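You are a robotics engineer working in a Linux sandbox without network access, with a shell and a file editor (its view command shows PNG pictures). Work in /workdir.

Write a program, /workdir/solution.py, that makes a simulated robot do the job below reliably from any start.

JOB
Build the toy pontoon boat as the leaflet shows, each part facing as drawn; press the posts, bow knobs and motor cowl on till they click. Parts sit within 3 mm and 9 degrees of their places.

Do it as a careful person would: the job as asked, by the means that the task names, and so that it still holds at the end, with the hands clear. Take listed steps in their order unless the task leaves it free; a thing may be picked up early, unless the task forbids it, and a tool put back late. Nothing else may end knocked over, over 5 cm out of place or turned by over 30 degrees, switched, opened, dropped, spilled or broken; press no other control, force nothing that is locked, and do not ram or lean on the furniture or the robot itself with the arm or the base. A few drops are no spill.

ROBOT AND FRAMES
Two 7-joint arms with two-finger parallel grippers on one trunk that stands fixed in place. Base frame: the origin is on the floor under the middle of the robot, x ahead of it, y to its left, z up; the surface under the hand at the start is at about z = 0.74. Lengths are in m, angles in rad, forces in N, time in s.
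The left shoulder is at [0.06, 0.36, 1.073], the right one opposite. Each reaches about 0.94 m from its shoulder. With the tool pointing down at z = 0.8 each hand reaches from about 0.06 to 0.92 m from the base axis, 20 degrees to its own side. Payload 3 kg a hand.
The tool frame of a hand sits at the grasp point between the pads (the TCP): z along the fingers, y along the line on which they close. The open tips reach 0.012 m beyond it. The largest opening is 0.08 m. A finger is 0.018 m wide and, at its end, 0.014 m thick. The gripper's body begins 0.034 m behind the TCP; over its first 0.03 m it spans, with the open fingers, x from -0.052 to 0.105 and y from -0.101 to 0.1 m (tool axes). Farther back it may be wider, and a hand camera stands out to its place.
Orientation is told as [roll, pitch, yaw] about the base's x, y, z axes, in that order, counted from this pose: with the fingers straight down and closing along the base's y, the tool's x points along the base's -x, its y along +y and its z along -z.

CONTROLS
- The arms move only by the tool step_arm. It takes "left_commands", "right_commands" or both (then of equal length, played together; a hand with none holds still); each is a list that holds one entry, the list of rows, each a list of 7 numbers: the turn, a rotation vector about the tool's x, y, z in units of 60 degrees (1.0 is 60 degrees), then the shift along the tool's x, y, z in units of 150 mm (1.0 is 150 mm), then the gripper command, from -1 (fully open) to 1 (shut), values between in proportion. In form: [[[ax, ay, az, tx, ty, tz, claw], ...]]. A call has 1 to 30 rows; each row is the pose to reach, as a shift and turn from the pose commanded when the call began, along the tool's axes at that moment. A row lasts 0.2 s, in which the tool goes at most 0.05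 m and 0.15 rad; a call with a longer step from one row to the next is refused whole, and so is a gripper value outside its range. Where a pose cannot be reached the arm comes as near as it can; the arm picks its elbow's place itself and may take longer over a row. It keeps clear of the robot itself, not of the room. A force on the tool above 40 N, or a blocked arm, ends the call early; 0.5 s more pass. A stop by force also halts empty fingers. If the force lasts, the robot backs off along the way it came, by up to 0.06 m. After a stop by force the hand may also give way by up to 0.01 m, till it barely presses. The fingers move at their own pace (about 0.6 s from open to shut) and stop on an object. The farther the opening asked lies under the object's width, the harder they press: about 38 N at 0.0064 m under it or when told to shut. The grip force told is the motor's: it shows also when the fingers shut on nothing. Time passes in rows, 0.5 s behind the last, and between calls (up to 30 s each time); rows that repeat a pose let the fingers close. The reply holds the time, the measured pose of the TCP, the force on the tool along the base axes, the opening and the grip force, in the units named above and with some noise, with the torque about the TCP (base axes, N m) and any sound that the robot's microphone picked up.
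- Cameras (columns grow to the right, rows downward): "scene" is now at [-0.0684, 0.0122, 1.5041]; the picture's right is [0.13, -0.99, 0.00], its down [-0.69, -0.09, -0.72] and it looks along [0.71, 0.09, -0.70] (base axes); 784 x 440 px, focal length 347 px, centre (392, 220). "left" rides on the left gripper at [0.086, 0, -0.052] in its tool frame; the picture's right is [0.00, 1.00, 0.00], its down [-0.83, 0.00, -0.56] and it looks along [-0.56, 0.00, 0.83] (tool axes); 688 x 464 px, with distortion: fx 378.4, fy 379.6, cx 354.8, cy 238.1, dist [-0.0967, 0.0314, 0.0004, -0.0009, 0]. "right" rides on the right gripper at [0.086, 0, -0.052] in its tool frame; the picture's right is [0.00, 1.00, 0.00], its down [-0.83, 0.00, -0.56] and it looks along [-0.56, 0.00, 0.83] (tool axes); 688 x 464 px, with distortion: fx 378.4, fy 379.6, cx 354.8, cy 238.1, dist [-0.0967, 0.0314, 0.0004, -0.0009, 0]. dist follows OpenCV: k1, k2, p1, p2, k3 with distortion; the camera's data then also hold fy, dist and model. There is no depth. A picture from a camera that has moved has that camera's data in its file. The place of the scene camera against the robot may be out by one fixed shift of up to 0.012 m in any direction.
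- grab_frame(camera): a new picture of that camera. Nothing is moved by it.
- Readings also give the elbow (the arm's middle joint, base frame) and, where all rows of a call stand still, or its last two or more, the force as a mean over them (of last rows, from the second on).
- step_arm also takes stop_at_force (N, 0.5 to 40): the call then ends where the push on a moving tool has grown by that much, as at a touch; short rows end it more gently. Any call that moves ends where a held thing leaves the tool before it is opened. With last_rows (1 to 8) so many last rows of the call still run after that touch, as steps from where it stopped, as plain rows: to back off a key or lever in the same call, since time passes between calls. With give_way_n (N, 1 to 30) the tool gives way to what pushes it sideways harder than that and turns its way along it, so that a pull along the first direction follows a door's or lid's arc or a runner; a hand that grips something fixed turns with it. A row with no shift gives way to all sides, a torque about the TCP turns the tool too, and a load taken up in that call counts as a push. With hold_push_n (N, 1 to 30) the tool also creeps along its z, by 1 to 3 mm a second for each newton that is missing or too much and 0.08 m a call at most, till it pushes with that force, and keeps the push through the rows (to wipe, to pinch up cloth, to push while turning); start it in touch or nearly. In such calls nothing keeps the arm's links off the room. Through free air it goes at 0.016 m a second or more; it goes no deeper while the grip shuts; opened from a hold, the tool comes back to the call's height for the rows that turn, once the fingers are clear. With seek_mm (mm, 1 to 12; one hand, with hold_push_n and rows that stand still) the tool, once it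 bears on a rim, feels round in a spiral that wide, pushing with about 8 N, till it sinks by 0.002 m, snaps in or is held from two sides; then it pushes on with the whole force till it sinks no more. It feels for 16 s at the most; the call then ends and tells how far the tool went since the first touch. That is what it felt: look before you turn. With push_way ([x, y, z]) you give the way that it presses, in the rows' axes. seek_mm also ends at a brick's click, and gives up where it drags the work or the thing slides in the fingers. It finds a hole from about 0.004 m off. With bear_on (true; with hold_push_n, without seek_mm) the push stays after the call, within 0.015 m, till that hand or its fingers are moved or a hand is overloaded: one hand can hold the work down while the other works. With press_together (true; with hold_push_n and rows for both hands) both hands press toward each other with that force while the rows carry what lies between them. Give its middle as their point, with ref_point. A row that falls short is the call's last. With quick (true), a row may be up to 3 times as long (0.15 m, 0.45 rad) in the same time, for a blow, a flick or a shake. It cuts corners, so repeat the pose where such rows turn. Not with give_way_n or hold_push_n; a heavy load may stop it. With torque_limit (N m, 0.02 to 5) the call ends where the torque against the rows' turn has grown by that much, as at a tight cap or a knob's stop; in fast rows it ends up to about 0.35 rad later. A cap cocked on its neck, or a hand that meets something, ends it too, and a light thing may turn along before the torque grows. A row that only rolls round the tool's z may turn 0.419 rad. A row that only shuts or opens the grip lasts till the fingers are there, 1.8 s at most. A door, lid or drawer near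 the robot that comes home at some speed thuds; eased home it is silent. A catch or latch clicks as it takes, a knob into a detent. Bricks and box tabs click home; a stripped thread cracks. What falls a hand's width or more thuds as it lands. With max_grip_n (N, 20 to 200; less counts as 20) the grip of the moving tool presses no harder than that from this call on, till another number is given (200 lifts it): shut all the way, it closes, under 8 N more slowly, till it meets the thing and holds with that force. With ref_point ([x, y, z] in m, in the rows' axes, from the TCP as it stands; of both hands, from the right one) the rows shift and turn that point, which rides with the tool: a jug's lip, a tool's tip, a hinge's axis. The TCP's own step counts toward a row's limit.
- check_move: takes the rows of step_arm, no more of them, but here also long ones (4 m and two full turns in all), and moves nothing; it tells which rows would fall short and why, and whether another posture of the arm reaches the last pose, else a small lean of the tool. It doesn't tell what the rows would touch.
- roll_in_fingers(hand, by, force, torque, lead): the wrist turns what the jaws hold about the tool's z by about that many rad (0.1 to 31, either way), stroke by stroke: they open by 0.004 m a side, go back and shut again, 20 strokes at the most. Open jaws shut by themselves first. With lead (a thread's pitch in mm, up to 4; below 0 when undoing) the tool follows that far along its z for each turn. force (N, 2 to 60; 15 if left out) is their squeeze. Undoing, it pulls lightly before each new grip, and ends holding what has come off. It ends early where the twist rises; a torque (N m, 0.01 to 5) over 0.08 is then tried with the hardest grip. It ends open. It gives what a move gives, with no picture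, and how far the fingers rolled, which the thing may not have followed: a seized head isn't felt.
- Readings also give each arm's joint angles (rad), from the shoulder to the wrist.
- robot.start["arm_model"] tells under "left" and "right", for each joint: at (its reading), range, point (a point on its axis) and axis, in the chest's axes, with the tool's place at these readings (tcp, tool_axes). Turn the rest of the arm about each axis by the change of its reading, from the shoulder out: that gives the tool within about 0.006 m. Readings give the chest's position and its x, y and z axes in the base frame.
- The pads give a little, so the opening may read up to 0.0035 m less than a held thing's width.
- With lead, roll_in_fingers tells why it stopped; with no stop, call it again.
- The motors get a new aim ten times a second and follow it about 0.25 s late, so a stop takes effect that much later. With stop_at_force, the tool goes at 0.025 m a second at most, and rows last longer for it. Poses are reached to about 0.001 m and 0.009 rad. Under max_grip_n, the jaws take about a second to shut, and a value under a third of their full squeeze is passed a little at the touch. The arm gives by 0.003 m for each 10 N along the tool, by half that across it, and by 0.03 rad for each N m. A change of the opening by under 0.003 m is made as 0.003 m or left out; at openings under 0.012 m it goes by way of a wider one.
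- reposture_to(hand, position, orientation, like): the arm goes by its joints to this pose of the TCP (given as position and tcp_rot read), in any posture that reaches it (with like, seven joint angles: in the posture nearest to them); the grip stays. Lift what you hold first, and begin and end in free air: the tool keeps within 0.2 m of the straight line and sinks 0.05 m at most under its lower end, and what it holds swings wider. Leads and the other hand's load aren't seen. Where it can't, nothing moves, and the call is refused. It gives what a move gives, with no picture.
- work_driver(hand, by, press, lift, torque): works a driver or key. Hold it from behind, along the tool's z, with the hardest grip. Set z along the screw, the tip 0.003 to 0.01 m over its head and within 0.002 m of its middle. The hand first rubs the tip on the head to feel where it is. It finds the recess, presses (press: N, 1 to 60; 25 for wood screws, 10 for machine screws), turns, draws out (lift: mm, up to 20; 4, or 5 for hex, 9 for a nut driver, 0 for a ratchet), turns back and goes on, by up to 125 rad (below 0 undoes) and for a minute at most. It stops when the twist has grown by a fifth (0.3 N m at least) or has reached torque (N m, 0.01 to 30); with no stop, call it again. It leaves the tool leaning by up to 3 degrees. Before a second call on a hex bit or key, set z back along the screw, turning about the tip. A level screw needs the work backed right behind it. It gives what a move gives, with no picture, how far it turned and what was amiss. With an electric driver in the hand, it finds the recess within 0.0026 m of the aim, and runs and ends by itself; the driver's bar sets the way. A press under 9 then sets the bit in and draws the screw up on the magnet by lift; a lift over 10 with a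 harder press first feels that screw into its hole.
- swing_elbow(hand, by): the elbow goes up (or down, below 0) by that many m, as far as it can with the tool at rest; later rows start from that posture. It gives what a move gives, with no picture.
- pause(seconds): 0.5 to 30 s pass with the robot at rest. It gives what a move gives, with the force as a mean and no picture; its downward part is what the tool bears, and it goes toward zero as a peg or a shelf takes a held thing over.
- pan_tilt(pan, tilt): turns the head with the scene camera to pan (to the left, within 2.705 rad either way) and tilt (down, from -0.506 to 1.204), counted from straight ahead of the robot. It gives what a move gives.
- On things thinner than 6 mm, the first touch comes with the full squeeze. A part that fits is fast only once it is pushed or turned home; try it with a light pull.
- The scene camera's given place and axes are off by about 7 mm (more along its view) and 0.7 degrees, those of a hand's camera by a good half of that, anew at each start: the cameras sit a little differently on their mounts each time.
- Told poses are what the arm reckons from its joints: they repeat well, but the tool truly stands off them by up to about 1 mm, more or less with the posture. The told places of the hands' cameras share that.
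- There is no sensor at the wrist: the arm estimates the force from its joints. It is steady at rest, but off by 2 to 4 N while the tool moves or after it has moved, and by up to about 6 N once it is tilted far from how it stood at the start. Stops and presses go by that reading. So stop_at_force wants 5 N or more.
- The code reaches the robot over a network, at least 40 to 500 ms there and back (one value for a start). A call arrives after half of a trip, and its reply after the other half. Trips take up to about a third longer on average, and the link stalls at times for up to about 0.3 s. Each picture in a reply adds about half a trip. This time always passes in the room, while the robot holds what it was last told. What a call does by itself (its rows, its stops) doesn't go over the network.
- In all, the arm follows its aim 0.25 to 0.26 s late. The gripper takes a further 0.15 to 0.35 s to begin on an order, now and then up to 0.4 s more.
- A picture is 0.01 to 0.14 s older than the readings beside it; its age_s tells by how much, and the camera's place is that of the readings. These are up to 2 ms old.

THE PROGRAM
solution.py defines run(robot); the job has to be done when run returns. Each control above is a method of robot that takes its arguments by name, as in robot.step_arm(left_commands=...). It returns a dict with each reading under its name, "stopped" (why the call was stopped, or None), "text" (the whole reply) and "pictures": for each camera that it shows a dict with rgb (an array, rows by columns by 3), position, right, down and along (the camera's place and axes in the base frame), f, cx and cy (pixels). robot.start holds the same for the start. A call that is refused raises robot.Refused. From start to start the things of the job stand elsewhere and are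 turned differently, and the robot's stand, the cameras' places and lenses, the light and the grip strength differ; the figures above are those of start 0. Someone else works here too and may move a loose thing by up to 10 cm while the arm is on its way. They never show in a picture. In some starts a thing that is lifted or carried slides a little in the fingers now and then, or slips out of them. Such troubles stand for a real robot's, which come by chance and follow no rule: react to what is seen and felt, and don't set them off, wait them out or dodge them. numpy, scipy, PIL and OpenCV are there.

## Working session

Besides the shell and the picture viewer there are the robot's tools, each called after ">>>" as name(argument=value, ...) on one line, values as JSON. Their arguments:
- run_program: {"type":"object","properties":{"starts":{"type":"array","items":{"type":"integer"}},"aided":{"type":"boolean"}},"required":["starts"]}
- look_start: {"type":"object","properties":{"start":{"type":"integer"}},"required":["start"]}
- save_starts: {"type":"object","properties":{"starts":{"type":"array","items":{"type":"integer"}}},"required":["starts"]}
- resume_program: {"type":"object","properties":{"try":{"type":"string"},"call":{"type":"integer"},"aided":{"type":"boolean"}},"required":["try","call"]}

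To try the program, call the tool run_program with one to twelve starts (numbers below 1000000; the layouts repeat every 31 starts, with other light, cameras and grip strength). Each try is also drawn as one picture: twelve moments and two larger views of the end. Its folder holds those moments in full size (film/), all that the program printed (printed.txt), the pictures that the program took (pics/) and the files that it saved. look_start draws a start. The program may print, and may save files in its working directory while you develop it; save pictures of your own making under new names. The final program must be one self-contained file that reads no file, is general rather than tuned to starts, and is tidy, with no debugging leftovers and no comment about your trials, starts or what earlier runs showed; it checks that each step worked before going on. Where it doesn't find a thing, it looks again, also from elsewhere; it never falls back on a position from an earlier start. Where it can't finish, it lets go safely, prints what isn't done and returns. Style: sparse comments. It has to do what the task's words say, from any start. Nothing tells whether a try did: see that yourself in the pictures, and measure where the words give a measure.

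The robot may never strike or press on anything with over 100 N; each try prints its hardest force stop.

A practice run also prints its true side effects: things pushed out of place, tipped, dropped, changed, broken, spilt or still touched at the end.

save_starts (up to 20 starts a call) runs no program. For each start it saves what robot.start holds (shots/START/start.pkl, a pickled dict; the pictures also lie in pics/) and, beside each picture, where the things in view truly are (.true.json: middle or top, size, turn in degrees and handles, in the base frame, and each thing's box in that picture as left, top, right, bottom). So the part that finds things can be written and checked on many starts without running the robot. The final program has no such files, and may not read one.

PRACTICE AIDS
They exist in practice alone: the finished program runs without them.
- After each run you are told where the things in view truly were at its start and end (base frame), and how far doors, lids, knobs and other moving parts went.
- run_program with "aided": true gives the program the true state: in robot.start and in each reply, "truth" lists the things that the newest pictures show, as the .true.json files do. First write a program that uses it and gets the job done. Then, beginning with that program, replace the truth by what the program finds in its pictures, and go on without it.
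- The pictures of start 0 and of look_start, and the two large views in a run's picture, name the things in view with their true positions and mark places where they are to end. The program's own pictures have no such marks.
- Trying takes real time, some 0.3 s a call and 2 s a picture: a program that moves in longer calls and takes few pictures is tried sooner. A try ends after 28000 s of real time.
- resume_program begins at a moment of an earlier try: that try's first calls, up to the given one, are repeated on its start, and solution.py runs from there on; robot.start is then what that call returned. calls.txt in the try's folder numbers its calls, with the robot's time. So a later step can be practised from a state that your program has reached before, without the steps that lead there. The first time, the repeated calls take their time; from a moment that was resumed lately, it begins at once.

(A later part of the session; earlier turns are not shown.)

```bash
cd /workdir && ls && cat build.sh && wc -l src/*.py dev/*.py && cat src/10_geom.py src/20_models.py
```

```text
__pycache__
build.sh
dev
pics
runs
shots
solution.py
src
start0
tmp
#!/bin/bash
# build.sh [extra files]  -> solution.py
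cd /workdir; cat src/*.py "$@" > solution.py; python3 -m py_compile solution.py
   121 src/10_geom.py
   137 src/20_models.py
   370 src/30_vision.py
   115 src/40_arm.py
   118 src/50_world.py
    91 src/55_plan.py
   241 src/60_job.py
    55 dev/base.py
    33 dev/col.py
    15 dev/col2.py
    16 dev/ex1.py
    14 dev/ex2.py
    21 dev/ex3.py
    24 dev/ex4.py
    32 dev/ex5.py
    12 dev/ex6.py
    72 dev/hooks.py
    38 dev/lib.py
    11 dev/m1.py
    18 dev/m2.py
    14 dev/m3.py
    81 dev/measure.py
    63 dev/pmodels.py
     5 dev/t_fing.py
     9 dev/t_leaf.py
    13 dev/t_plan.py
    19 dev/t_search.py
    26 dev/t_surv.py
    16 dev/t_yard.py
  1800 total
"""Builds the toy pontoon boat.

The left arm brings the hull within its reach and mounts the parts in the leaflet's order;
the right arm passes it the parts that lie too far off. All things are located by fitting
solid models to the hand cameras' pictures. Model sizes are in mm, all else in m and rad.
"""
import itertools
from collections import namedtuple
from functools import cached_property

import cv2
import numpy as np
from scipy.spatial import ConvexHull
from scipy.spatial.transform import Rotation

X, Y, Z = np.eye(3)
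DEG = np.pi / 180


# ---------------------------------------------------------------- poses and solids

def pose(place=(0, 0, 0), turn=(0, 0, 0)):
    T = np.eye(4)
    T[:3, :3] = cv2.Rodrigues(np.array(turn, float))[0]
    T[:3, 3] = place
    return T


def inverse(T):
    out = np.eye(4)
    out[:3, :3] = T[:3, :3].T
    out[:3, 3] = -T[:3, :3].T @ T[:3, 3]
    return out


def apply(T, points):
    return points @ T[:3, :3].T + T[:3, 3]


def shifted(T, by):
    out = T.copy()
    out[:3, 3] += by
    return out


def turned(T, turn):
    """T turned about its own origin; the turn is given along the outer axes."""
    out = T.copy()
    out[:3, :3] = pose(turn=turn)[:3, :3] @ T[:3, :3]
    return out


def turn_of(T):
    return Rotation.from_matrix(T[:3, :3]).as_rotvec()


def yaw_of(T):
    return np.arctan2(T[1, 0] - T[0, 1], T[0, 0] + T[1, 1])


def wrap(angle, period=2 * np.pi):
    return (angle + period / 2) % period - period / 2


def unit(v):
    return v / np.maximum(np.linalg.norm(v, axis=-1, keepdims=True), 1e-12)


class Solid:
    """A convex lump of one paint."""

    def __init__(self, corners, paint):
        self.corners = np.array(corners, float) / 1000
        self.paint = paint
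        hull = ConvexHull(self.corners)
        self.planes, face = np.unique(hull.equations.round(9), axis=0, return_inverse=True)
        self.facets, self.facet_face = hull.simplices, face.ravel()
        i, k = np.nonzero(self.facet_face[:, None] < self.facet_face[hull.neighbors])
        self.edges = np.column_stack([hull.simplices[i, (k + 1) % 3], hull.simplices[i, (k + 2) % 3]])
        self.sides = np.column_stack([self.facet_face[i], self.facet_face[hull.neighbors[i, k]]])
        self.low, self.high = self.corners.min(0), self.corners.max(0)


def box(xs, ys, zs, paint, rounding=0):
    if not rounding:
        return Solid(list(itertools.product(xs, ys, zs)), paint)
    spans = np.sort([xs, ys, zs], axis=1)
    middle, half = spans.mean(1), (spans[:, 1] - spans[:, 0]) / 2 - rounding
    arc = unit(np.array([v for v in itertools.product((0, 1), repeat=3) if any(v)], float))
    signs = np.array(list(itertools.product((-1, 1), repeat=3)))
    return Solid((middle + signs[:, None] * (half + rounding * arc)).reshape(-1, 3), paint)


def lathe(profile, paint, at=(0, 0), axis=2, sides=24):
    """A round solid; profile lists (radius, height along the axis)."""
    angles = np.arange(sides) * 2 * np.pi / sides
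    ring = [(at[0] + r * np.cos(a), at[1] + r * np.sin(a), h) for r, h in profile for a in angles]
    return Solid(np.roll(ring, axis + 1, axis=1), paint)


def cast(solids, origin, rays):
    """Per ray: distance to the first hit, index of the solid that is hit (or -1), normal there."""
    depth = np.full(len(rays), np.inf)
    which = np.full(len(rays), -1)
    normal = np.zeros_like(rays)
    per_ray = 1 / np.where(np.abs(rays) < 1e-12, 1e-12, rays)
    for index, solid in enumerate(solids):
        a, b = (solid.low - origin) * per_ray, (solid.high - origin) * per_ray
        enter = np.minimum(a, b).max(1)
        near = np.flatnonzero((enter <= np.maximum(a, b).min(1)) & (enter < depth))
        if not len(near):
            continue
        slope = rays[near] @ solid.planes[:, :3].T
        slope[slope == 0] = 1e-12
        t = -(solid.planes[:, :3] @ origin + solid.planes[:, 3]) / slope
        inward = np.where(slope < 0, t, -np.inf)
        enter = inward.max(1)
        hit = (enter <= np.where(slope > 0, t, np.inf).min(1)) & (enter > 0) & (enter < depth[near])
        depth[near[hit]], which[near[hit]] = enter[hit], index
        normal[near[hit]] = solid.planes[inward[hit].argmax(1), :3]
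    return depth, which, normal


# ---------------------------------------------------------------- the parts

# Against the table's colour: log brightness of a lit top, log red/green, log blue/green.
PAINTS = {
    "table": (0, 0, 0), "white": (0.59, 0.18, 0.09), "paper": (0.6, 0.17, 0.11), "silver": (0.47, 0.15, 0.15),
    "grey": (0.15, 0.11, 0.16), "black": (-0.55, 0.1, 0.13), "hole": (-1.1, 0.1, 0), "pale": (0.29, 0.27, -0.1),
    "wood": (0.13, 0.4, -0.28), "orange": (-0.05, 0.76, -0.68), "yellow": (0.35, 0.28, -0.72),
    "red": (-0.11, 1.07, 0.09), "green": (-0.03, -0.58, -0.35), "blue": (0, -0.32, 0.47),
    "navy": (-0.15, -0.29, 0.46), "sky": (0.44, 0, 0.22)}


class Kind:
    """The model of a part. It looks the same again after a turn by `period` about its z."""

    def __init__(self, name, solids, period=2 * np.pi):
        self.name, self.solids, self.period = name, solids, period
        self.paints = np.array([list(PAINTS).index(solid.paint) for solid in solids])
        self.corners = np.vstack([solid.corners for solid in solids])
        self.edge_ends = np.vstack([solid.corners[solid.edges] for solid in solids])
        self.edge_planes = np.vstack([solid.planes[solid.sides] for solid in solids])
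        self.low, self.high = self.corners.min(0), self.corners.max(0)
        self.middle = (self.low + self.high) / 2
        self.radius = np.linalg.norm(self.corners - self.middle, axis=1).max()

    @cached_property
    def skin(self):
        """Points strewn over the outside, more densely on rare paints, with their normals and paints."""
        random = np.random.default_rng(0)
        facets = np.vstack([solid.corners[solid.facets] for solid in self.solids])
        normals = np.vstack([solid.planes[solid.facet_face, :3] for solid in self.solids])
        paints = np.repeat(self.paints, [len(solid.facets) for solid in self.solids])
        areas = np.linalg.norm(np.cross(facets[:, 1] - facets[:, 0], facets[:, 2] - facets[:, 0]), axis=1) / 2
        odds = areas / np.sqrt(np.bincount(paints, areas)[paints])
        picks = random.choice(len(odds), int(np.clip(areas.sum() / 0.003 ** 2, 800, 8000)), p=odds / odds.sum())
        points = np.einsum("ij,ijk->ik", random.dirichlet((1, 1, 1), len(picks)), facets[picks])
        above = points + 0.0002 * normals[picks]
        bare = np.all([(above @ solid.planes[:, :3].T + solid.planes[:, 3]).max(1) > 0 for solid in self.solids], 0)
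        return points[bare], normals[picks][bare], paints[picks][bare]


class Thing:
    def __init__(self, kind, place=None):
        self.kind, self.base, self.pose = kind, kind, place
        self.stand = None

    @property
    def middle(self):
        return apply(self.pose, self.kind.middle)


class Stack(Thing):
    """Parts that sit on one another and move as one. Each piece is a kind and its pose in the stack."""

    def __init__(self, name, pieces, period=2 * np.pi):
        super().__init__(pieces[0][0])
        self.name = name
        self.arrange(pieces, period)

    def arrange(self, pieces, period=2 * np.pi):
        self.pieces = pieces
        self.kind = Kind(self.name, [Solid(1000 * apply(seat, solid.corners), solid.paint)
                                     for kind, seat in pieces for solid in kind.solids], period)

    def members(self):
        return [Thing(kind, self.pose @ seat) for kind, seat in self.pieces]


def both(half):
    return -half, half


def pin(x, y, foot, top):
    return lathe([(3, foot), (3, top - 1.2), (2.2, top)], "pale", (x, y), sides=16)


def stud(x, y, foot, top):
    return box((x - 3.9, x + 3.9), (y - 3.9, y + 3.9), (foot, top), "pale")


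def hole(x, y, z, radius=3.5):
    return lathe([(radius, z - 0.02), (radius, z + 0.02)], "hole", (x, y), sides=16)


def side_plank(side, paint):
    return [box(both(130), (-24.5 * side, 19.5 * side), (0, 8.8), "wood"),
            box(both(130), (19.5 * side, 24.5 * side), (0, 8.8), paint),
            *[hole(x, 8 * side, 8.8) for x in BEAMS], *[pin(x, 2 * side, 8.8, 17.8) for x in (38, 78)]]


def knob(paint):
    return [lathe([(7.4, 0), (7.4, 13.5), (6.4, 15.4), (4, 17)], paint)]


BEAMS = (-113, -7, 113)
HULL = Kind("hull", [
    *[lathe([(14, -143), (16, -141), (16, 122), (12, 142.4), (2, 161.7)], "silver", (y, 16), axis=0)
      for y in both(52)],
    *[box((x - 9, x + 9), both(70), (29, 38), "pale") for x in BEAMS],
    *[pin(x, y, 38, 56.2) for x in BEAMS for y in both(58)], *[pin(x, 0, 38, 47.2) for x in both(113)],
    box((-177, -107), both(12), (6.7, 12), "pale"), box((-119, -107), both(12), (12, 29), "pale"),
    stud(-163, 0, 12, 21)])
MIDDLE_PLANK = Kind("middle plank", [
    box(both(130), both(24.5), (0, 8.8), "wood"), hole(-113, 0, 8.8), hole(113, 0, 8.8),
    pin(58, 0, 8.8, 17.8), stud(-80, 0, 8.8, 17.8)])
RED_PLANK = Kind("red edged plank", side_plank(1, "red") + [pin(x, 2, 8.8, 17.8) for x in (-80, -40)])
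GREEN_PLANK = Kind("green edged plank", side_plank(-1, "green") + [stud(x, 2, 8.8, 17.8) for x in (-79, -34)])
COOLER = Kind("cooler", [
    box(both(15.9), both(10.8), (0, 20.2), "orange"), box(both(16.5), both(11.5), (20.2, 25), "white", 1.5)], np.pi)
TABLE = Kind("toy table", [
    lathe([(11, 0), (11, 10)], "wood"), lathe([(4.5, 10), (4.5, 24)], "wood"),
    lathe([(16, 24), (16, 32.1), (15, 33.1)], "yellow")], 0)
BENCH = Kind("bench", [
    box(both(32.3), both(16.3), (0, 10.9), "navy"), box(both(33), both(17), (10.9, 17.3), "white", 2),
    box(both(33), (8, 17), (17.3, 34.3), "white", 3)])
CHAIR = Kind("helm chair", [
    box(both(11.9), both(12.9), (0, 19), "navy", 0.7), box((-12, -5), both(13), (19, 42.1), "navy", 3)])
CONSOLE = Kind("helm console", [
    box(both(11), both(16), (0, 30), "white"), box(both(11), both(16), (20, 36.1), "white", 2),
    box((6.2, 8.9), both(15.7), (36.1, 45.7), "sky"), lathe([(9, -14), (9, -11)], "black", (0, 27), axis=0)])
OUTBOARD = Kind("outboard", [
    box(both(13), both(11), (0, 12.4), "grey"), box(both(8.8), both(5.5), (12.4, 39), "grey"),
    lathe([(15, 39), (15, 47)], "grey"), pin(0, 0, 47, 56),
    lathe([(5.5, -15.3), (5.5, -13)], "red", (0, 8), axis=0, sides=8)])
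COWL = Kind("motor cowl", [lathe([(15.4, 0), (15.4, 16.5), (12.8, 21.1), (8, 24)], "black")], 0)
RED_KNOB = Kind("red bow knob", knob("red"), 0)
GREEN_KNOB = Kind("green bow knob", knob("green"), 0)
POST = Kind("post", [lathe([(6.6, 0), (6.6, 75.3)], "white"), pin(0, 0, 75.3, 84.3)], 0)
CANOPY = Kind("canopy", [
    box(both(66), both(70), (0, 5.8), "blue"), *[hole(x, y, 5.8, 3.65) for x in both(53) for y in both(58)],
    Solid([(56.7 * t, side * (12 - 11 * t * t), z) for t in np.linspace(-1, 1, 11) for side in both(1)
           for z in (5.8, 20.4)], "red")], np.pi)
RACK = Kind("post rack", [box(both(85), both(20), (0, 8), "wood")], np.pi)
RACK_SEATS = [pose((x / 1000, 0, 0.008)) for x in (-69, -23, 23, 69)]
LEAFLET = Kind("leaflet", [Solid([(0.364 * up + back, y, up) for up in (0, 285) for y in both(212) for back in (0, 3)],
                                 "paper")])
```

```bash
cd /workdir && cat src/30_vision.py
```

```text
# ---------------------------------------------------------------- seeing

MOUNT = np.array([[0, -0.827, -0.5622, 0.086], [1, 0, 0, 0], [0, -0.5622, 0.827, -0.052], [0, 0, 0, 1]])
MOUNT[:3, :3] = Rotation.from_matrix(MOUNT[:3, :3]).as_matrix()
TO_TONES = np.array([[1 / 3, 1, 0], [1 / 3, -1, -1], [1 / 3, 0, 1]], np.float32)
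TONES = np.array(list(PAINTS.values()), np.float32)
COLOURS = np.exp(TONES @ np.linalg.inv(TO_TONES))
UNKNOWN = 0.4
LEVEL = 0.74
ON_TABLE = (0.02, 0.02, 0, 0, 0, 0.3)


def fingers(opening, margin):
    """The outline of the two fingers, as they hide things from the hand's camera."""
    inner = 500 * opening

    def piece(side, *levels):
        return Solid([(x, side * (inner + y), z) for z, half, near, far in levels
                      for x in both(half + margin) for y in (near - margin, far + margin)], "black")
    pad, knee, root = (-9, 9, 0, 16), (-25, 11, 12, 28), (-45, 12, 12, 40)
    return Kind("fingers", [piece(side, *levels) for side in both(1)
                            for levels in (((12 + margin, 9, 0, 14), pad), (pad, knee), (knee, root))])


def likeness(tones):
    """How well each colour agrees with each paint, from 0 to 1; the paints go along the first axis."""
    light, red, blue = np.moveaxis(tones, -1, 0)
    misfits = []
    for top, a, b in TONES.tolist():
        depth = (a * a + b * b) ** 0.5
        u, v = (a / depth, b / depth) if depth else (1.0, 0.0)
        along, across = 0.035 + 0.2 * depth, 0.035 + 0.07 * depth
        glare = np.maximum(np.maximum(light - top - 0.15, top - 0.8 - light), 0) / 0.15
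        misfits.append(glare ** 2 + ((red * u + blue * v - depth) / along) ** 2 + ((red * v - blue * u) / across) ** 2)
    misfits = np.array(misfits)
    likes = np.exp((np.minimum(misfits.min(0), 9) - misfits) / 4)
    likes[list(PAINTS).index("hole")] = np.clip(-0.5 - 4 * light, 0, 1)
    return likes


class Camera:
    """What is learnt about a hand's camera: how it sits off its told place."""

    def __init__(self):
        self.error, self.calibrated, self.traces = np.eye(4), False, []

    @property
    def freedom(self):
        return ON_TABLE if self.calibrated else (0.02, 0.02, 0.005, 0.01, 0.01, 0.3)

    def calibrate(self, traces):
        """Fits the mount's error and the things' places to the traces from the last four views."""
        self.traces = [*self.traces[-3:], traces]
        traces = sum(self.traces, [])
        things = list(dict.fromkeys(trace.thing for trace in traces))
        for thing in things:
            thing.pose = pose((*thing.pose[:2, 3], LEVEL), yaw_of(thing.pose) * Z)
        spread = np.array([0.005] * 3 + [0.01] * 3 + [0.02, 0.02, 0.3] * len(things))
        moved = np.zeros(len(spread))
        for scale in (30, 15, 8, 4, 2, 1, 0.6, 0.6):
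            normal, right = np.eye(len(spread)), moved.copy()
            for trace in traces:
                slopes, first = np.zeros((len(trace.weight), len(spread))), 6 + 3 * things.index(trace.thing)
                slopes[:, :6] = -trace.slopes(trace.view.pose)
                slopes[:, first:first + 3] = trace.slopes(pose(trace.thing.pose[:3, 3]))[:, [0, 1, 5]]
                weighted = (slopes * spread).T * trace.trust(scale)
                normal += weighted @ (slopes * spread)
                right += weighted @ trace.misses()
            step = -np.linalg.solve(normal, right)
            moved += step
            step *= spread
            self.error = self.error @ pose(step[:3], step[3:6])
            for thing, (x, y, yaw) in zip(things, step[6:].reshape(-1, 3)):
                thing.pose = turned(shifted(thing.pose, (x, y, 0)), yaw * Z)


class View:
    """An undistorted picture, with its colours taken against the table's."""

    def __init__(self, picture, camera, opening):
        self.camera = camera
        self.focal = np.array([picture["f"], picture.get("fy", picture["f"])])
        self.centre = np.array([picture["cx"], picture["cy"]])
        self.size = np.array(picture["rgb"].shape[1::-1])
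        self.told = pose(picture["position"])
        self.told[:3, :3] = Rotation.from_matrix(np.transpose([picture[k] for k in ("right", "down", "along")])).as_matrix()
        self.tool = self.told @ inverse(MOUNT)
        self.fingers = Thing(fingers(opening, 1 if camera.calibrated else 7), self.tool)
        lens = np.vstack([np.column_stack([np.diag(self.focal), self.centre]), Z])
        maps = cv2.initUndistortRectifyMap(lens, np.array(picture.get("dist", [0.0] * 5)), None, lens,
                                           tuple(self.size.tolist()), cv2.CV_32FC1)
        rgb = cv2.remap(picture["rgb"].astype(np.float32), *maps, cv2.INTER_CUBIC, borderMode=cv2.BORDER_REPLICATE)
        rgb = np.maximum(rgb, 0) + 12
        logs = np.log(cv2.blur(rgb, (4, 4))[::4, ::4]).reshape(-1, 3)
        hues = (logs @ TO_TONES)[:, 1:]
        table = np.array([-0.15, -0.15])
        for spread in (0.13, 0.06, 0.04):
            alike = np.linalg.norm(hues - table, axis=1)
            alike = alike <= max(spread, np.percentile(alike, 2))
            table = np.median(hues[alike], 0)
        self.rgb = rgb / np.exp(np.median(logs[alike], 0))
        self.tones = np.log(cv2.GaussianBlur(self.rgb, (0, 0), 0.7)) @ TO_TONES

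    @property
    def pose(self):
        return self.told @ self.camera.error

    @cached_property
    def paint_maps(self):
        return np.array([cv2.GaussianBlur(layer, (0, 0), 1.2) for layer in likeness(self.tones)])

    def project(self, points):
        seen = apply(inverse(self.pose), points)
        return seen[..., :2] / np.maximum(seen[..., 2:], 0.005) * self.focal + self.centre

    def inside(self, pixels, border=4):
        return ((pixels > border) & (pixels < self.size - 1 - border)).all(-1)

    def render(self, scene, pixels):
        """Per pixel: depth, index of the thing (-1 for the table), paint, and how far its face looks up."""
        rays = np.column_stack([(pixels - self.centre) / self.focal, np.ones(len(pixels))])
        depth, up = np.full(len(rays), np.inf), np.ones(len(rays))
        owner, paint = np.full(len(rays), -1), np.zeros(len(rays), int)
        for index, thing in enumerate(scene):
            local = inverse(thing.pose) @ self.pose
            ways = rays @ local[:3, :3].T
            aside = np.linalg.norm(np.cross(unit(ways), thing.kind.middle - local[:3, 3]), axis=1)
            near = np.flatnonzero(aside < thing.kind.radius)
            if len(near):
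                reach, which, normal = cast(thing.kind.solids, local[:3, 3], ways[near])
                first = reach < depth[near]
                hit = near[first]
                depth[hit], owner[hit], paint[hit] = reach[first], index, thing.kind.paints[which[first]]
                up[hit] = normal[first] @ thing.pose[2, :3]
        return depth, owner, paint, up

    def compare(self, scene, pixels):
        """Per pixel: index of the thing, its paint, and how well the picture agrees with that."""
        _, owner, paint, _ = self.render(scene, pixels)
        columns, rows = pixels.round().astype(int).T
        return owner, paint, likeness(self.tones[rows, columns])[paint, np.arange(len(paint))]

    def unexplained(self, things):
        """The paint maps, made non-committal at the border and where these things or the fingers are."""
        mask = np.zeros(self.size[::-1], np.uint8)
        for thing in [self.fingers, *things]:
            for solid in thing.kind.solids:
                corners = apply(thing.pose, solid.corners)
                if apply(inverse(self.pose), corners)[:, 2].max() > 0.005:
                    cv2.fillConvexPoly(mask, cv2.convexHull(self.project(corners).round().astype(np.int32)), 1)
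        mask[[0, -1]] = mask[:, [0, -1]] = 1
        return np.where(cv2.dilate(mask, np.ones((5, 5))), np.float32(UNKNOWN), self.paint_maps)

    def read(self, maps, paints, points):
        columns, rows = np.moveaxis(np.clip(self.project(points) + 0.5, 0, self.size - 1).astype(int), -1, 0)
        return maps[paints, rows, columns]


class Trace:
    """Points on a thing's visible edges, paired with the edges that a view shows within `reach` of them."""

    def __init__(self, view, thing, scene, reach):
        self.view, self.thing = view, thing
        kind, eye = thing.kind, apply(inverse(thing.pose), view.pose[:3, 3])
        front = kind.edge_planes @ np.append(eye, 1) > 0
        up = kind.edge_planes[..., :3] @ thing.pose[2, :3]
        ends = kind.edge_ends[(front[:, 0] != front[:, 1]) | (front[:, 0] & (np.ptp(up, axis=1) > 0.8))]
        runs, sight = ends[:, 1] - ends[:, 0], ends.mean(1) - eye
        lengths = np.linalg.norm(np.cross(runs, sight), axis=1) / (sight ** 2).sum(1) * view.focal[0]
        total = np.cumsum(lengths)
        at = np.arange(0, total[-1], 2)
        edge = np.searchsorted(total, at, "right")
        points = ends[edge, 1] - runs[edge] * ((total[edge] - at) / lengths[edge])[:, None]
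        pixels = view.project(apply(thing.pose, points))
        chosen = np.flatnonzero(view.inside(pixels, 6))
        chosen = chosen[::len(chosen) // 1500 + 1]
        points, pixels = points[chosen], pixels[chosen]
        along = unit(view.project(apply(thing.pose, points + 1e-4 * unit(runs[edge[chosen]]))) - pixels)
        across = along[:, ::-1] * (1, -1)

        probes = np.vstack([pixels, pixels + 1.5 * across, pixels - 1.5 * across])
        depth, owner, paint, up = (a.reshape(3, -1) for a in view.render([view.fingers, thing, *scene], probes))
        colours = COLOURS[paint] * (0.7 + 0.3 * np.maximum(up, 0))[..., None]
        contrast = colours[1] - colours[2]
        distance = apply(inverse(view.pose) @ thing.pose, points)[:, 2]
        shown = (depth[0] > distance - 0.0004) & (owner != 0).all(0) & (np.linalg.norm(contrast, axis=1) > 0.15)
        self.points, self.across, self.seen = points[shown], across[shown], pixels[shown]
        self.weight, self.reach = np.zeros(shown.sum()), 2
        if shown.any():
            self.reach = max(2, round(reach * view.focal[0] / np.median(distance[shown])))
            self.match(along[shown], contrast[shown])

    def match(self, along, contrast):
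        offsets = np.arange(-self.reach - 1.5, self.reach + 1.6, 0.5)
        line = self.seen[:, None] + offsets[:, None] * self.across[:, None]
        profile = sum(cv2.remap(self.view.rgb, (line + k * along[:, None]).astype(np.float32), None,
                                cv2.INTER_LINEAR, borderMode=cv2.BORDER_REPLICATE) for k in (-0.7, 0, 0.7)) / 3
        profile = (profile * unit(contrast)[:, None]).sum(2)
        rise, offsets = profile[:, 4:] - profile[:, :-4], offsets[3:-3]
        before, here, after = rise[:, :-2], rise[:, 1:-1], rise[:, 2:]
        merit = np.where((here >= before) & (here > after), here * np.exp(-0.5 * (offsets / self.reach) ** 2), 0)
        best = np.arange(len(merit)), merit.argmax(1)
        nudge = 0.25 * (before - after)[best] / np.minimum((before - 2 * here + after)[best], -1e-6)
        self.seen = self.seen + (offsets[best[1]] + np.clip(nudge, -0.5, 0.5))[:, None] * self.across
        least = np.maximum(0.04, 0.08 * np.linalg.norm(contrast, axis=1))
        self.weight = np.where(merit[best] > least, np.minimum(merit[best] / 0.22, 1) ** 2, 0)

    def misses(self):
        return ((self.view.project(apply(self.thing.pose, self.points)) - self.seen) * self.across).sum(1)

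    def slopes(self, frame):
        """How the misses change as the thing shifts and turns along the axes of `frame`."""
        seen = apply(inverse(self.view.pose) @ self.thing.pose, self.points)
        pull = self.across * self.view.focal / seen[:, 2:]
        pull = np.column_stack([pull, -(pull * seen[:, :2]).sum(1) / seen[:, 2]])
        to_frame = inverse(frame) @ self.view.pose
        pull = pull @ to_frame[:3, :3].T
        return np.hstack([pull, np.cross(apply(to_frame, seen), pull)])

    def trust(self, scale):
        return self.weight / (1 + (self.misses() / scale) ** 2)


def fit(views, thing, scene, freedom=ON_TABLE, reaches=(0.004, 0.002, 0.001), frame=None):
    """Moves a thing till its edges lie on those in the views.

    `freedom` tells how far it may be expected to shift and turn along the axes of `frame`.
    """
    frame = pose(thing.middle) if frame is None else frame
    freedom, moved, start = np.array(freedom), np.zeros(6), thing.pose
    if not thing.kind.period and abs(start[:3, 2] @ frame[:3, 2]) > 0.7:
        freedom[5] = 0
    for reach in reaches:
        traces = [Trace(view, thing, scene, reach) for view in views]
        slopes = np.vstack([trace.slopes(frame) for trace in traces]) * freedom
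        for _ in range(4):
            weighted = slopes.T * np.concatenate([trace.trust(trace.reach / 4) for trace in traces])
            misses = np.concatenate([trace.misses() for trace in traces])
            moved -= np.linalg.solve(weighted @ slopes + np.eye(6), weighted @ misses + moved)
            thing.pose = frame @ pose(*np.split(moved * freedom, 2)) @ inverse(frame) @ start


class Verdict:
    """How much of a thing a view should show, and how well its colours, edges and surroundings agree."""

    def __init__(self, view, thing, scene):
        points, normals, _ = (a[:1500] for a in thing.kind.skin)
        points = apply(thing.pose, points)
        facing = (unit(view.pose[:3, 3] - points) * (normals @ thing.pose[:3, :3].T)).sum(1)
        pixels, facing = view.project(points[facing > 0]), facing[facing > 0]
        inside = view.inside(pixels)
        owner, paint, agreement = view.compare([thing, view.fingers, *scene], pixels[inside])
        area = facing[inside] * (owner == 0)
        self.shown = area.sum() / facing.sum()
        self.enough = self.shown > min(0.4, 0.015 / thing.kind.radius)
        self.colour = self.worst_paint = self.edges = self.fringe = 0
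        if self.shown > 0.03:
            self.colour = agreement @ area / area.sum()
            self.worst_paint = ((np.bincount(paint, agreement * area) + 2) / (np.bincount(paint, area) + 2)).min()
            trace = Trace(view, thing, scene, 0.001)
            hits = (trace.weight > 0) / (1 + (trace.misses() / (0.6 * trace.reach)) ** 4)
            self.edges = hits.sum() / (len(hits) + 3)
            beside = np.vstack([trace.seen + side * trace.across for side in both(3.5)])[::3]
            owner, _, agreement = view.compare([thing, view.fingers, *scene], beside[view.inside(beside)])
            outside = (owner < 0) | (owner > 1)
            self.fringe = (agreement[outside].sum() + 1) / (outside.sum() + 1)
        self.score = self.colour + self.edges + self.fringe / 2
        self.good = self.enough and min(self.edges, self.fringe + 0.1, self.worst_paint + 0.15) > 0.5 and self.score > 1.75


def sketch(kind, rest):
    """Sample points of a kind at rest, with a fringe of bare table around its foot."""
    points, normals, paints = kind.skin
    points, normals = apply(rest, points), normals @ rest[:3, :3].T
    visible = np.flatnonzero(normals[:, 2] > -0.5)[:200]
    foot = points[points[:, 2] < points[:, 2].min() + 0.015, :2]
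    ring = foot[ConvexHull(foot).vertices]
    runs = np.roll(ring, -1, 0) - ring
    total = np.cumsum(np.linalg.norm(runs, axis=1))
    at = (np.arange(60) * 0.618 % 1) * total[-1]
    side = np.searchsorted(total, at)
    outward = unit(runs[side, ::-1] * (1, -1))
    fringe = ring[side] + runs[side] - unit(runs[side]) * (total[side] - at)[:, None] + 0.005 * outward
    order = np.argsort(np.concatenate([np.linspace(0, 1, len(visible)), np.linspace(0, 1, 60)]))
    return (np.vstack([points[visible], np.column_stack([fringe, np.full(60, points[:, 2].min())])])[order],
            np.vstack([normals[visible], np.column_stack([outward, np.full(60, 0.3)])])[order],
            np.concatenate([paints[visible], np.zeros(60, int)])[order])


def grid(near, within, step):
    span = np.arange(-within, within + step / 2, step)
    return np.array(np.meshgrid(span + near[0], span + near[1], 0)).reshape(3, -1).T


def rank(view, maps, samples, places, yaws):
    """The places and yaws at which sample points agree best with the paint maps, with their scores."""
    points, normals, paints = samples
    turns = Rotation.from_rotvec(yaws[:, None] * Z).as_matrix().transpose(0, 2, 1)
    sights = unit(view.pose[:3, 3] - places - points.mean(0) * Z)
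    place, yaw = (a.ravel() for a in np.indices((len(places), len(yaws))))
    for count, keep in ((16, 20000), (60, 1500), (len(points), 400)):
        spots, faces, scores = points[:count] @ turns, normals[:count] @ turns, np.zeros(len(place))
        for part in np.array_split(np.arange(len(place)), len(place) * count // 500000 + 1):
            facing = np.maximum((faces[yaw[part]] * sights[place[part], None]).sum(2), 0)
            agreement = view.read(maps, paints[:count], places[place[part], None] + spots[yaw[part]])
            scores[part] = (agreement * facing).sum(1) / (facing.sum(1) + 0.02 * count)
        best = np.argsort(-scores)[:keep]
        place, yaw, scores = place[best], yaw[best], scores[best]
    return list(zip(places[place], yaws[yaw], scores))


def guesses(view, maps, kind, rest, near, within):
    """A few poses, turned about z and shifted from `rest`, that agree with the paint maps."""
    rest = shifted(rest, -apply(rest, kind.middle) * (1, 1, 0))
    points, normals, paints = samples = sketch(kind, rest)
    step = np.clip(kind.radius / 8, 0.002, 0.005)
    places = grid(near, within, step)
    crown = Z * points[np.argmin(np.linalg.norm(points[:, :2], axis=1) + (normals[:, 2] < 0.3) + (paints == 0)), 2]
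    places = places[view.read(maps, np.unique(kind.paints)[:, None], places + crown).max(0) > 0.6]
    period = kind.period if rest[2, 2] > 0.99 else 2 * np.pi
    yaws = np.linspace(0, period, max(1, int(period * kind.radius / step / 1.5)), endpoint=False)
    found, ranked = [], rank(view, maps, samples, places, yaws)
    for at, yaw, score in ranked:
        if score > max(0.5, 0.85 * ranked[0][2]) and len(found) < 4 and all(
                np.linalg.norm(at - other) > kind.radius / 3 or abs(wrap(yaw - turn, period or 1)) > 0.5
                for other, turn in found):
            found.append((at, yaw))
    return [pose(at, yaw * Z) @ rest for at, yaw in found]


def best_of(view, kind, places, scene, reaches=(0.005, 0.003, 0.001)):
    """Fits a kind from each of the places, and turned round from the best; gives the verdict and pose that win."""
    def attempt(place):
        thing = Thing(kind, place)
        fit([view], thing, scene, view.camera.freedom, reaches)
        return Verdict(view, thing, scene), thing.pose

    def winner():
        return max(tried, key=lambda entry: entry[0].score + entry[0].good)
    tried = [attempt(place) for place in places]
    _, place = winner()
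    middle = apply(place, kind.middle)
    for yaw in (np.pi, np.pi / 2, -np.pi / 2)[:1 if kind.radius > 0.035 else 3]:
        if abs(yaw) < kind.period or place[2, 2] < 0.99:
            tried.append(attempt(pose(middle, yaw * Z) @ shifted(place, -middle)))
    return winner()


def search(view, kind, rests, scene, near, within, shown):
    """The pose of a thing of this kind that the view shows apart from `scene`, or None."""
    maps = view.unexplained(scene)
    places = [place for rest in rests for place in guesses(view, maps, kind, rest, near, within)]
    if not places:
        return None
    verdict, place = best_of(view, kind, places, scene)
    return place if verdict.good and verdict.shown > shown else None


def search_leaflet(view):
    """The leaflet's pose, told by its lower part and the bare table before and beside it, or None."""
    count = np.arange(240)
    up, across, role = 0.08 * (count * 0.618 % 1) ** 2 + 0.004, 0.41 * (count * 0.755 % 1 - 0.5), count % 4
    points = np.column_stack([0.364 * up, np.where(role == 1, 0.221 * np.sign(across), across), LEVEL + up])
    points[role == 3] = points[role == 3] * Y + (-0.008, 0, LEVEL)
    samples = points, np.tile((-0.8, 0, 0.6), (240, 1)), np.where(role % 2, 0, LEAFLET.paints[0])
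    places = grid((0.95, 0.05), 0.36, 0.008)
    at, yaw, score = rank(view, view.unexplained([]), samples, places, np.arange(-40, 41, 2) * DEG)[0]
    return pose(at + LEVEL * Z, yaw * Z) if score > 0.75 else None
```

```bash
cd /workdir && cat src/40_arm.py src/50_world.py
```

```text
# ---------------------------------------------------------------- the arms

DOWN = np.diag([-1.0, 1.0, -1.0, 1.0])
WIDE = 0.08


class Trouble(Exception):
    """A step didn't work."""


def tool_pose(place, yaw=0, lean=(0, 0, 0)):
    return turned(pose(place, yaw * Z) @ DOWN, lean)


def lean_of(T, upright=-Z):
    """The turn that takes `upright` to the z axis of T."""
    return unit(np.cross(upright, T[:3, 2])) * np.arccos(np.clip(upright @ T[:3, 2], -1, 1))


def backed(tool, by):
    return tool @ pose(-by * Z)


def hand_boxes(opening, tip=12):
    """Boxes (low and high corner, in the tool's frame) around the fingers and around the rest of the hand."""
    half = 500 * opening
    finger = np.array([[(-9, half, -9), (9, half + 15, tip)], [(-11, half, -17), (11, half + 21, -9)],
                       [(-11, half + 6, -34), (11, half + 28, -17)]])
    body = [[(-32, -102, -108), (32, 102, -34)], [(-52, -20, -80), (-28, 20, -40)], [(28, -25, -90), (112, 25, -47)],
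            [(-50, -50, -160), (50, 50, -108)], [(-145, -145, -270), (145, 145, -150)]]
    return np.sort(np.vstack([finger, finger * (1, -1, 1)]), axis=1) / 1000, np.array(body) / 1000


class Arm:
    def __init__(self, robot, side):
        self.robot, self.side, self.camera = robot, side, Camera()
        model = robot.start["arm_model"][side]
        self.shoulder = np.add(robot.start["chest position"], model["point"][1])
        self.wrist_range = np.sort(-np.sign(np.dot(model["axis"][6], model["tool_axes"][2])) * np.array(model["range"][6]))
        self.reply, self.offset = robot.start, np.zeros(3)
        self.pose, self.opening = self.measured(), WIDE
        self.held = self.grip = None

    def read(self, name):
        return np.array(self.reply[f"{self.side}_{name}"])

    def measured(self):
        turn = Rotation.from_euler("xyz", self.read("tcp_rot")).as_rotvec()
        return pose(self.read("position") + self.offset, turn) @ DOWN

    def posture(self, tool):
        """The tool's yaw as the wrist can take it, its lean, and what is left of the wrist's range."""
        lean, (low, high) = lean_of(tool), self.wrist_range
        out = backed(tool, 0.207)[:3, 3] - self.shoulder
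        middle = np.arctan2(out[1], out[0]) + (low + high) / 2
        twist = wrap(yaw_of(turned(tool, -lean) @ DOWN) - middle)
        return middle + twist, lean, (high - low) / 2 - abs(twist)

    def spare(self, tool):
        """How much farther than this pose the arm could stretch."""
        out = backed(tool, 0.207)[:3, 3] - self.shoulder
        along = out @ tool[:3, 2]
        return 0.719 - np.hypot(along, np.linalg.norm(out - along * tool[:3, 2]) - 0.088)

    def strain(self, tool):
        """0 where the arm takes this pose at ease, infinite where it can't."""
        _, lean, twist = self.posture(tool)
        spare, twist = self.spare(tool), twist - 0.3 * np.linalg.norm(lean)
        if spare < 0.005 or twist < 0.15:
            return np.inf
        return max(0, 1 - spare / 0.03) + 0.5 * max(0, 1 - twist / 0.6)

    def way(self, *stops, step=0.04):
        """Poses one row apart, through the stops."""
        poses = []
        for start, goal in zip(stops, stops[1:]):
            (yaw0, lean0, _), (yaw1, lean1, _) = self.posture(start), self.posture(goal)
            turn = abs(yaw1 - yaw0) + np.linalg.norm(lean1 - lean0)
            count = int(np.ceil(max(np.linalg.norm(goal[:3, 3] - start[:3, 3]) / step, turn / 0.13) - 1e-6))
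            poses += [tool_pose(start[:3, 3] * (1 - t) + goal[:3, 3] * t, yaw0 * (1 - t) + yaw1 * t,
                                lean0 * (1 - t) + lean1 * t) for t in np.arange(1, count + 1) / max(count, 1)]
        return poses

    def play(self, poses, **options):
        """Moves through the poses; False if it was stopped."""
        for first in range(0, len(poses), 23):
            batch = poses[first:first + 23]
            steps = [inverse(self.pose) @ goal for goal in batch]
            rows = [[*(turn_of(step) / (60 * DEG)).tolist(), *(step[:3, 3] / 0.15).tolist(),
                     float(1 - 2 * self.opening / WIDE)] for step in steps]
            self.reply = self.robot.step_arm(**{f"{self.side}_commands": [rows]}, **options)
            halted = self.reply["stopped"] or "commanded pose is now" in self.reply["text"]
            self.pose = self.measured() if halted else batch[-1]
            if self.held:
                self.held.pose = self.pose @ inverse(self.grip)
            if halted:
                return False
        return True

    def glide(self, *goals, step=0.03, **options):
        return self.play(self.way(self.pose, *goals, step=step) or [self.pose], **options)

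    def set_opening(self, opening):
        self.opening = min(opening, WIDE)
        self.play([self.pose])

    def view(self):
        picture = self.robot.grab_frame(camera=self.side)["pictures"][self.side]
        view = View(picture, self.camera, float(self.read("width")))
        self.pose, self.offset = view.tool, view.tool[:3, 3] - self.read("position")
        if self.held:
            self.held.pose = self.pose @ inverse(self.grip)
        return view


# ---------------------------------------------------------------- what stands where

CELL = 0.005
CELLS = np.stack(np.meshgrid(np.arange(0.4, 1.15, CELL), np.arange(-0.65, 1.0, CELL), LEVEL, indexing="ij"), -1)[:, :, 0]


def gap(boxes, frame, points, most=0.02):
    """The least distance from the points to boxes that ride on `frame`, up to `most`."""
    points = apply(inverse(frame), points)
    points = points[((points > boxes.min((0, 1)) - most) & (points < boxes.max((0, 1)) + most)).all(1)]
    for low, high in boxes:
        near = points[(points[:, 2] > low[2] - most) & (points[:, 2] < high[2] + most)]
        if len(near):
            most = min(most, np.sqrt((np.maximum(np.maximum(low - near, near - high), 0) ** 2).sum(1).min()))
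    return most


def height(boxes, frame):
    """How far boxes that ride on `frame` are above the table."""
    return frame[2, 3] + (boxes * frame[2, :3]).min(1).sum(1).min() - LEVEL


def cloud(things, near=None):
    points = np.vstack([np.zeros((0, 3))] + [
        apply(thing.pose, np.vstack([thing.kind.skin[0], thing.kind.corners[::2]])) for thing in things])
    return points if near is None else points[np.linalg.norm(points[:, :2] - near[:2], axis=1) < 0.25]


class World:
    def __init__(self):
        self.leaflet = Thing(LEAFLET)
        self.boat = Stack("hull", [(HULL, np.eye(4))])
        self.rack = Stack("post rack", [(RACK, np.eye(4))] + [(POST, seat) for seat in RACK_SEATS], np.pi)
        self.things = [self.leaflet, self.boat, self.rack] + [Thing(kind) for kind in (
            CANOPY, RED_PLANK, GREEN_PLANK, MIDDLE_PLANK, BENCH, BENCH, BENCH, TABLE, CHAIR, COOLER, CONSOLE,
            OUTBOARD, COWL, RED_KNOB, GREEN_KNOB)]
        self.bare = np.zeros(CELLS.shape[:2], bool)

    def known(self, *but):
        return [thing for thing in self.things if thing.pose is not None and thing not in but]

    def confirm(self, view, thing):
        """Refines a thing's pose, if the view shows it about where it was."""
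        scene, before = self.known(thing), thing.pose
        fit([view], thing, scene, view.camera.freedom)
        verdict = Verdict(view, thing, scene)
        if not verdict.good:
            thing.pose = before
        return verdict.good

    def seek(self, view, thing, within, shown=0.5):
        """Searches a view for a thing, around where it was."""
        near = (0.78, 0.15) if thing.pose is None else thing.middle
        place = search(view, thing.kind, [pose(LEVEL * Z)], self.known(thing), near, within, shown)
        if place is not None:
            thing.pose = place
        return place is not None

    def sight(self, view, thing):
        """Locates a thing closely, and brings its neighbours up to date."""
        self.update(view, thing)
        if thing.stand:
            thing.pose = self.rack.pose @ thing.stand[1]
        verdict, place = best_of(view, thing.kind, [thing.pose], self.known(thing))
        if verdict.good:
            thing.pose = place
        return verdict.good or self.seek(view, thing, 0.13)

    def take_in(self, view):
        """Finds what a survey view shows, and learns the camera's mount from it."""
        if self.leaflet.pose is None:
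            self.leaflet.pose = search_leaflet(view)
        seen = []
        for thing in self.things[1:]:
            if thing.pose is None:
                found = self.seek(view, thing, 0.65, 0.7)
            else:
                found = Verdict(view, thing, self.known(thing)).shown > 0.3 and (
                    self.confirm(view, thing) or self.seek(view, thing, 0.02))
            if found:
                seen.append(thing)
        traces = [Trace(view, thing, self.known(thing), 0.001) for thing in seen]
        for trace in traces:
            trace.weight = trace.trust(1)
        view.camera.calibrate(traces)
        self.bare |= view.read(view.unexplained([]), 0, CELLS) > 0.7

    def update(self, view, *but):
        """Follows the things around the hand that have been moved."""
        for thing in self.known(self.leaflet, *but):
            if np.linalg.norm((thing.middle - view.tool[:3, 3])[:2]) < 0.16 + thing.kind.radius:
                verdict = Verdict(view, thing, self.known(thing))
                if not verdict.good and not (verdict.enough and self.confirm(view, thing)):
                    self.seek(view, thing, 0.12)

    def spots(self, kind, yaws, *but):
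        """Places (x, y, yaw) on the table for a thing of this kind, and the room that is left around it there."""
        count, labels, stats, _ = cv2.connectedComponentsWithStats(
            cv2.morphologyEx(self.bare.astype(np.uint8), cv2.MORPH_OPEN, np.ones((3, 3))))
        top = np.argwhere(labels == 1 + stats[1:, cv2.CC_STAT_AREA].argmax())
        table = cv2.fillConvexPoly(np.zeros(self.bare.shape, np.uint8), cv2.convexHull(top[:, ::-1].astype(np.int32)), 1)
        free = np.ones_like(table)
        points = cloud(self.known(*but))
        cells = np.clip(((points[points[:, 2] < LEVEL + 0.15] - CELLS[0, 0]) / CELL).round().astype(int)[:, :2],
                        0, np.array(free.shape) - 1)
        free[tuple(cells.T)] = 0
        room = np.minimum(cv2.distanceTransform(cv2.erode(free, np.ones((2, 2))), cv2.DIST_L2, 5),
                          4 * cv2.distanceTransform(table, cv2.DIST_L2, 5)) * CELL
        found = []
        for yaw in yaws:
            outline = (apply(pose(turn=yaw * Z), kind.corners)[:, 1::-1] / CELL).round().astype(np.int32)
            half = np.abs(outline).max()
            foot = cv2.fillConvexPoly(np.zeros((2 * half + 1,) * 2, np.uint8), cv2.convexHull(outline + half), 1)
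            left = cv2.erode(room, foot, borderValue=0)
            found.append(np.column_stack([CELLS[left > 0][:, :2], np.full((left > 0).sum(), yaw), left[left > 0]]))
        return np.vstack(found)
```

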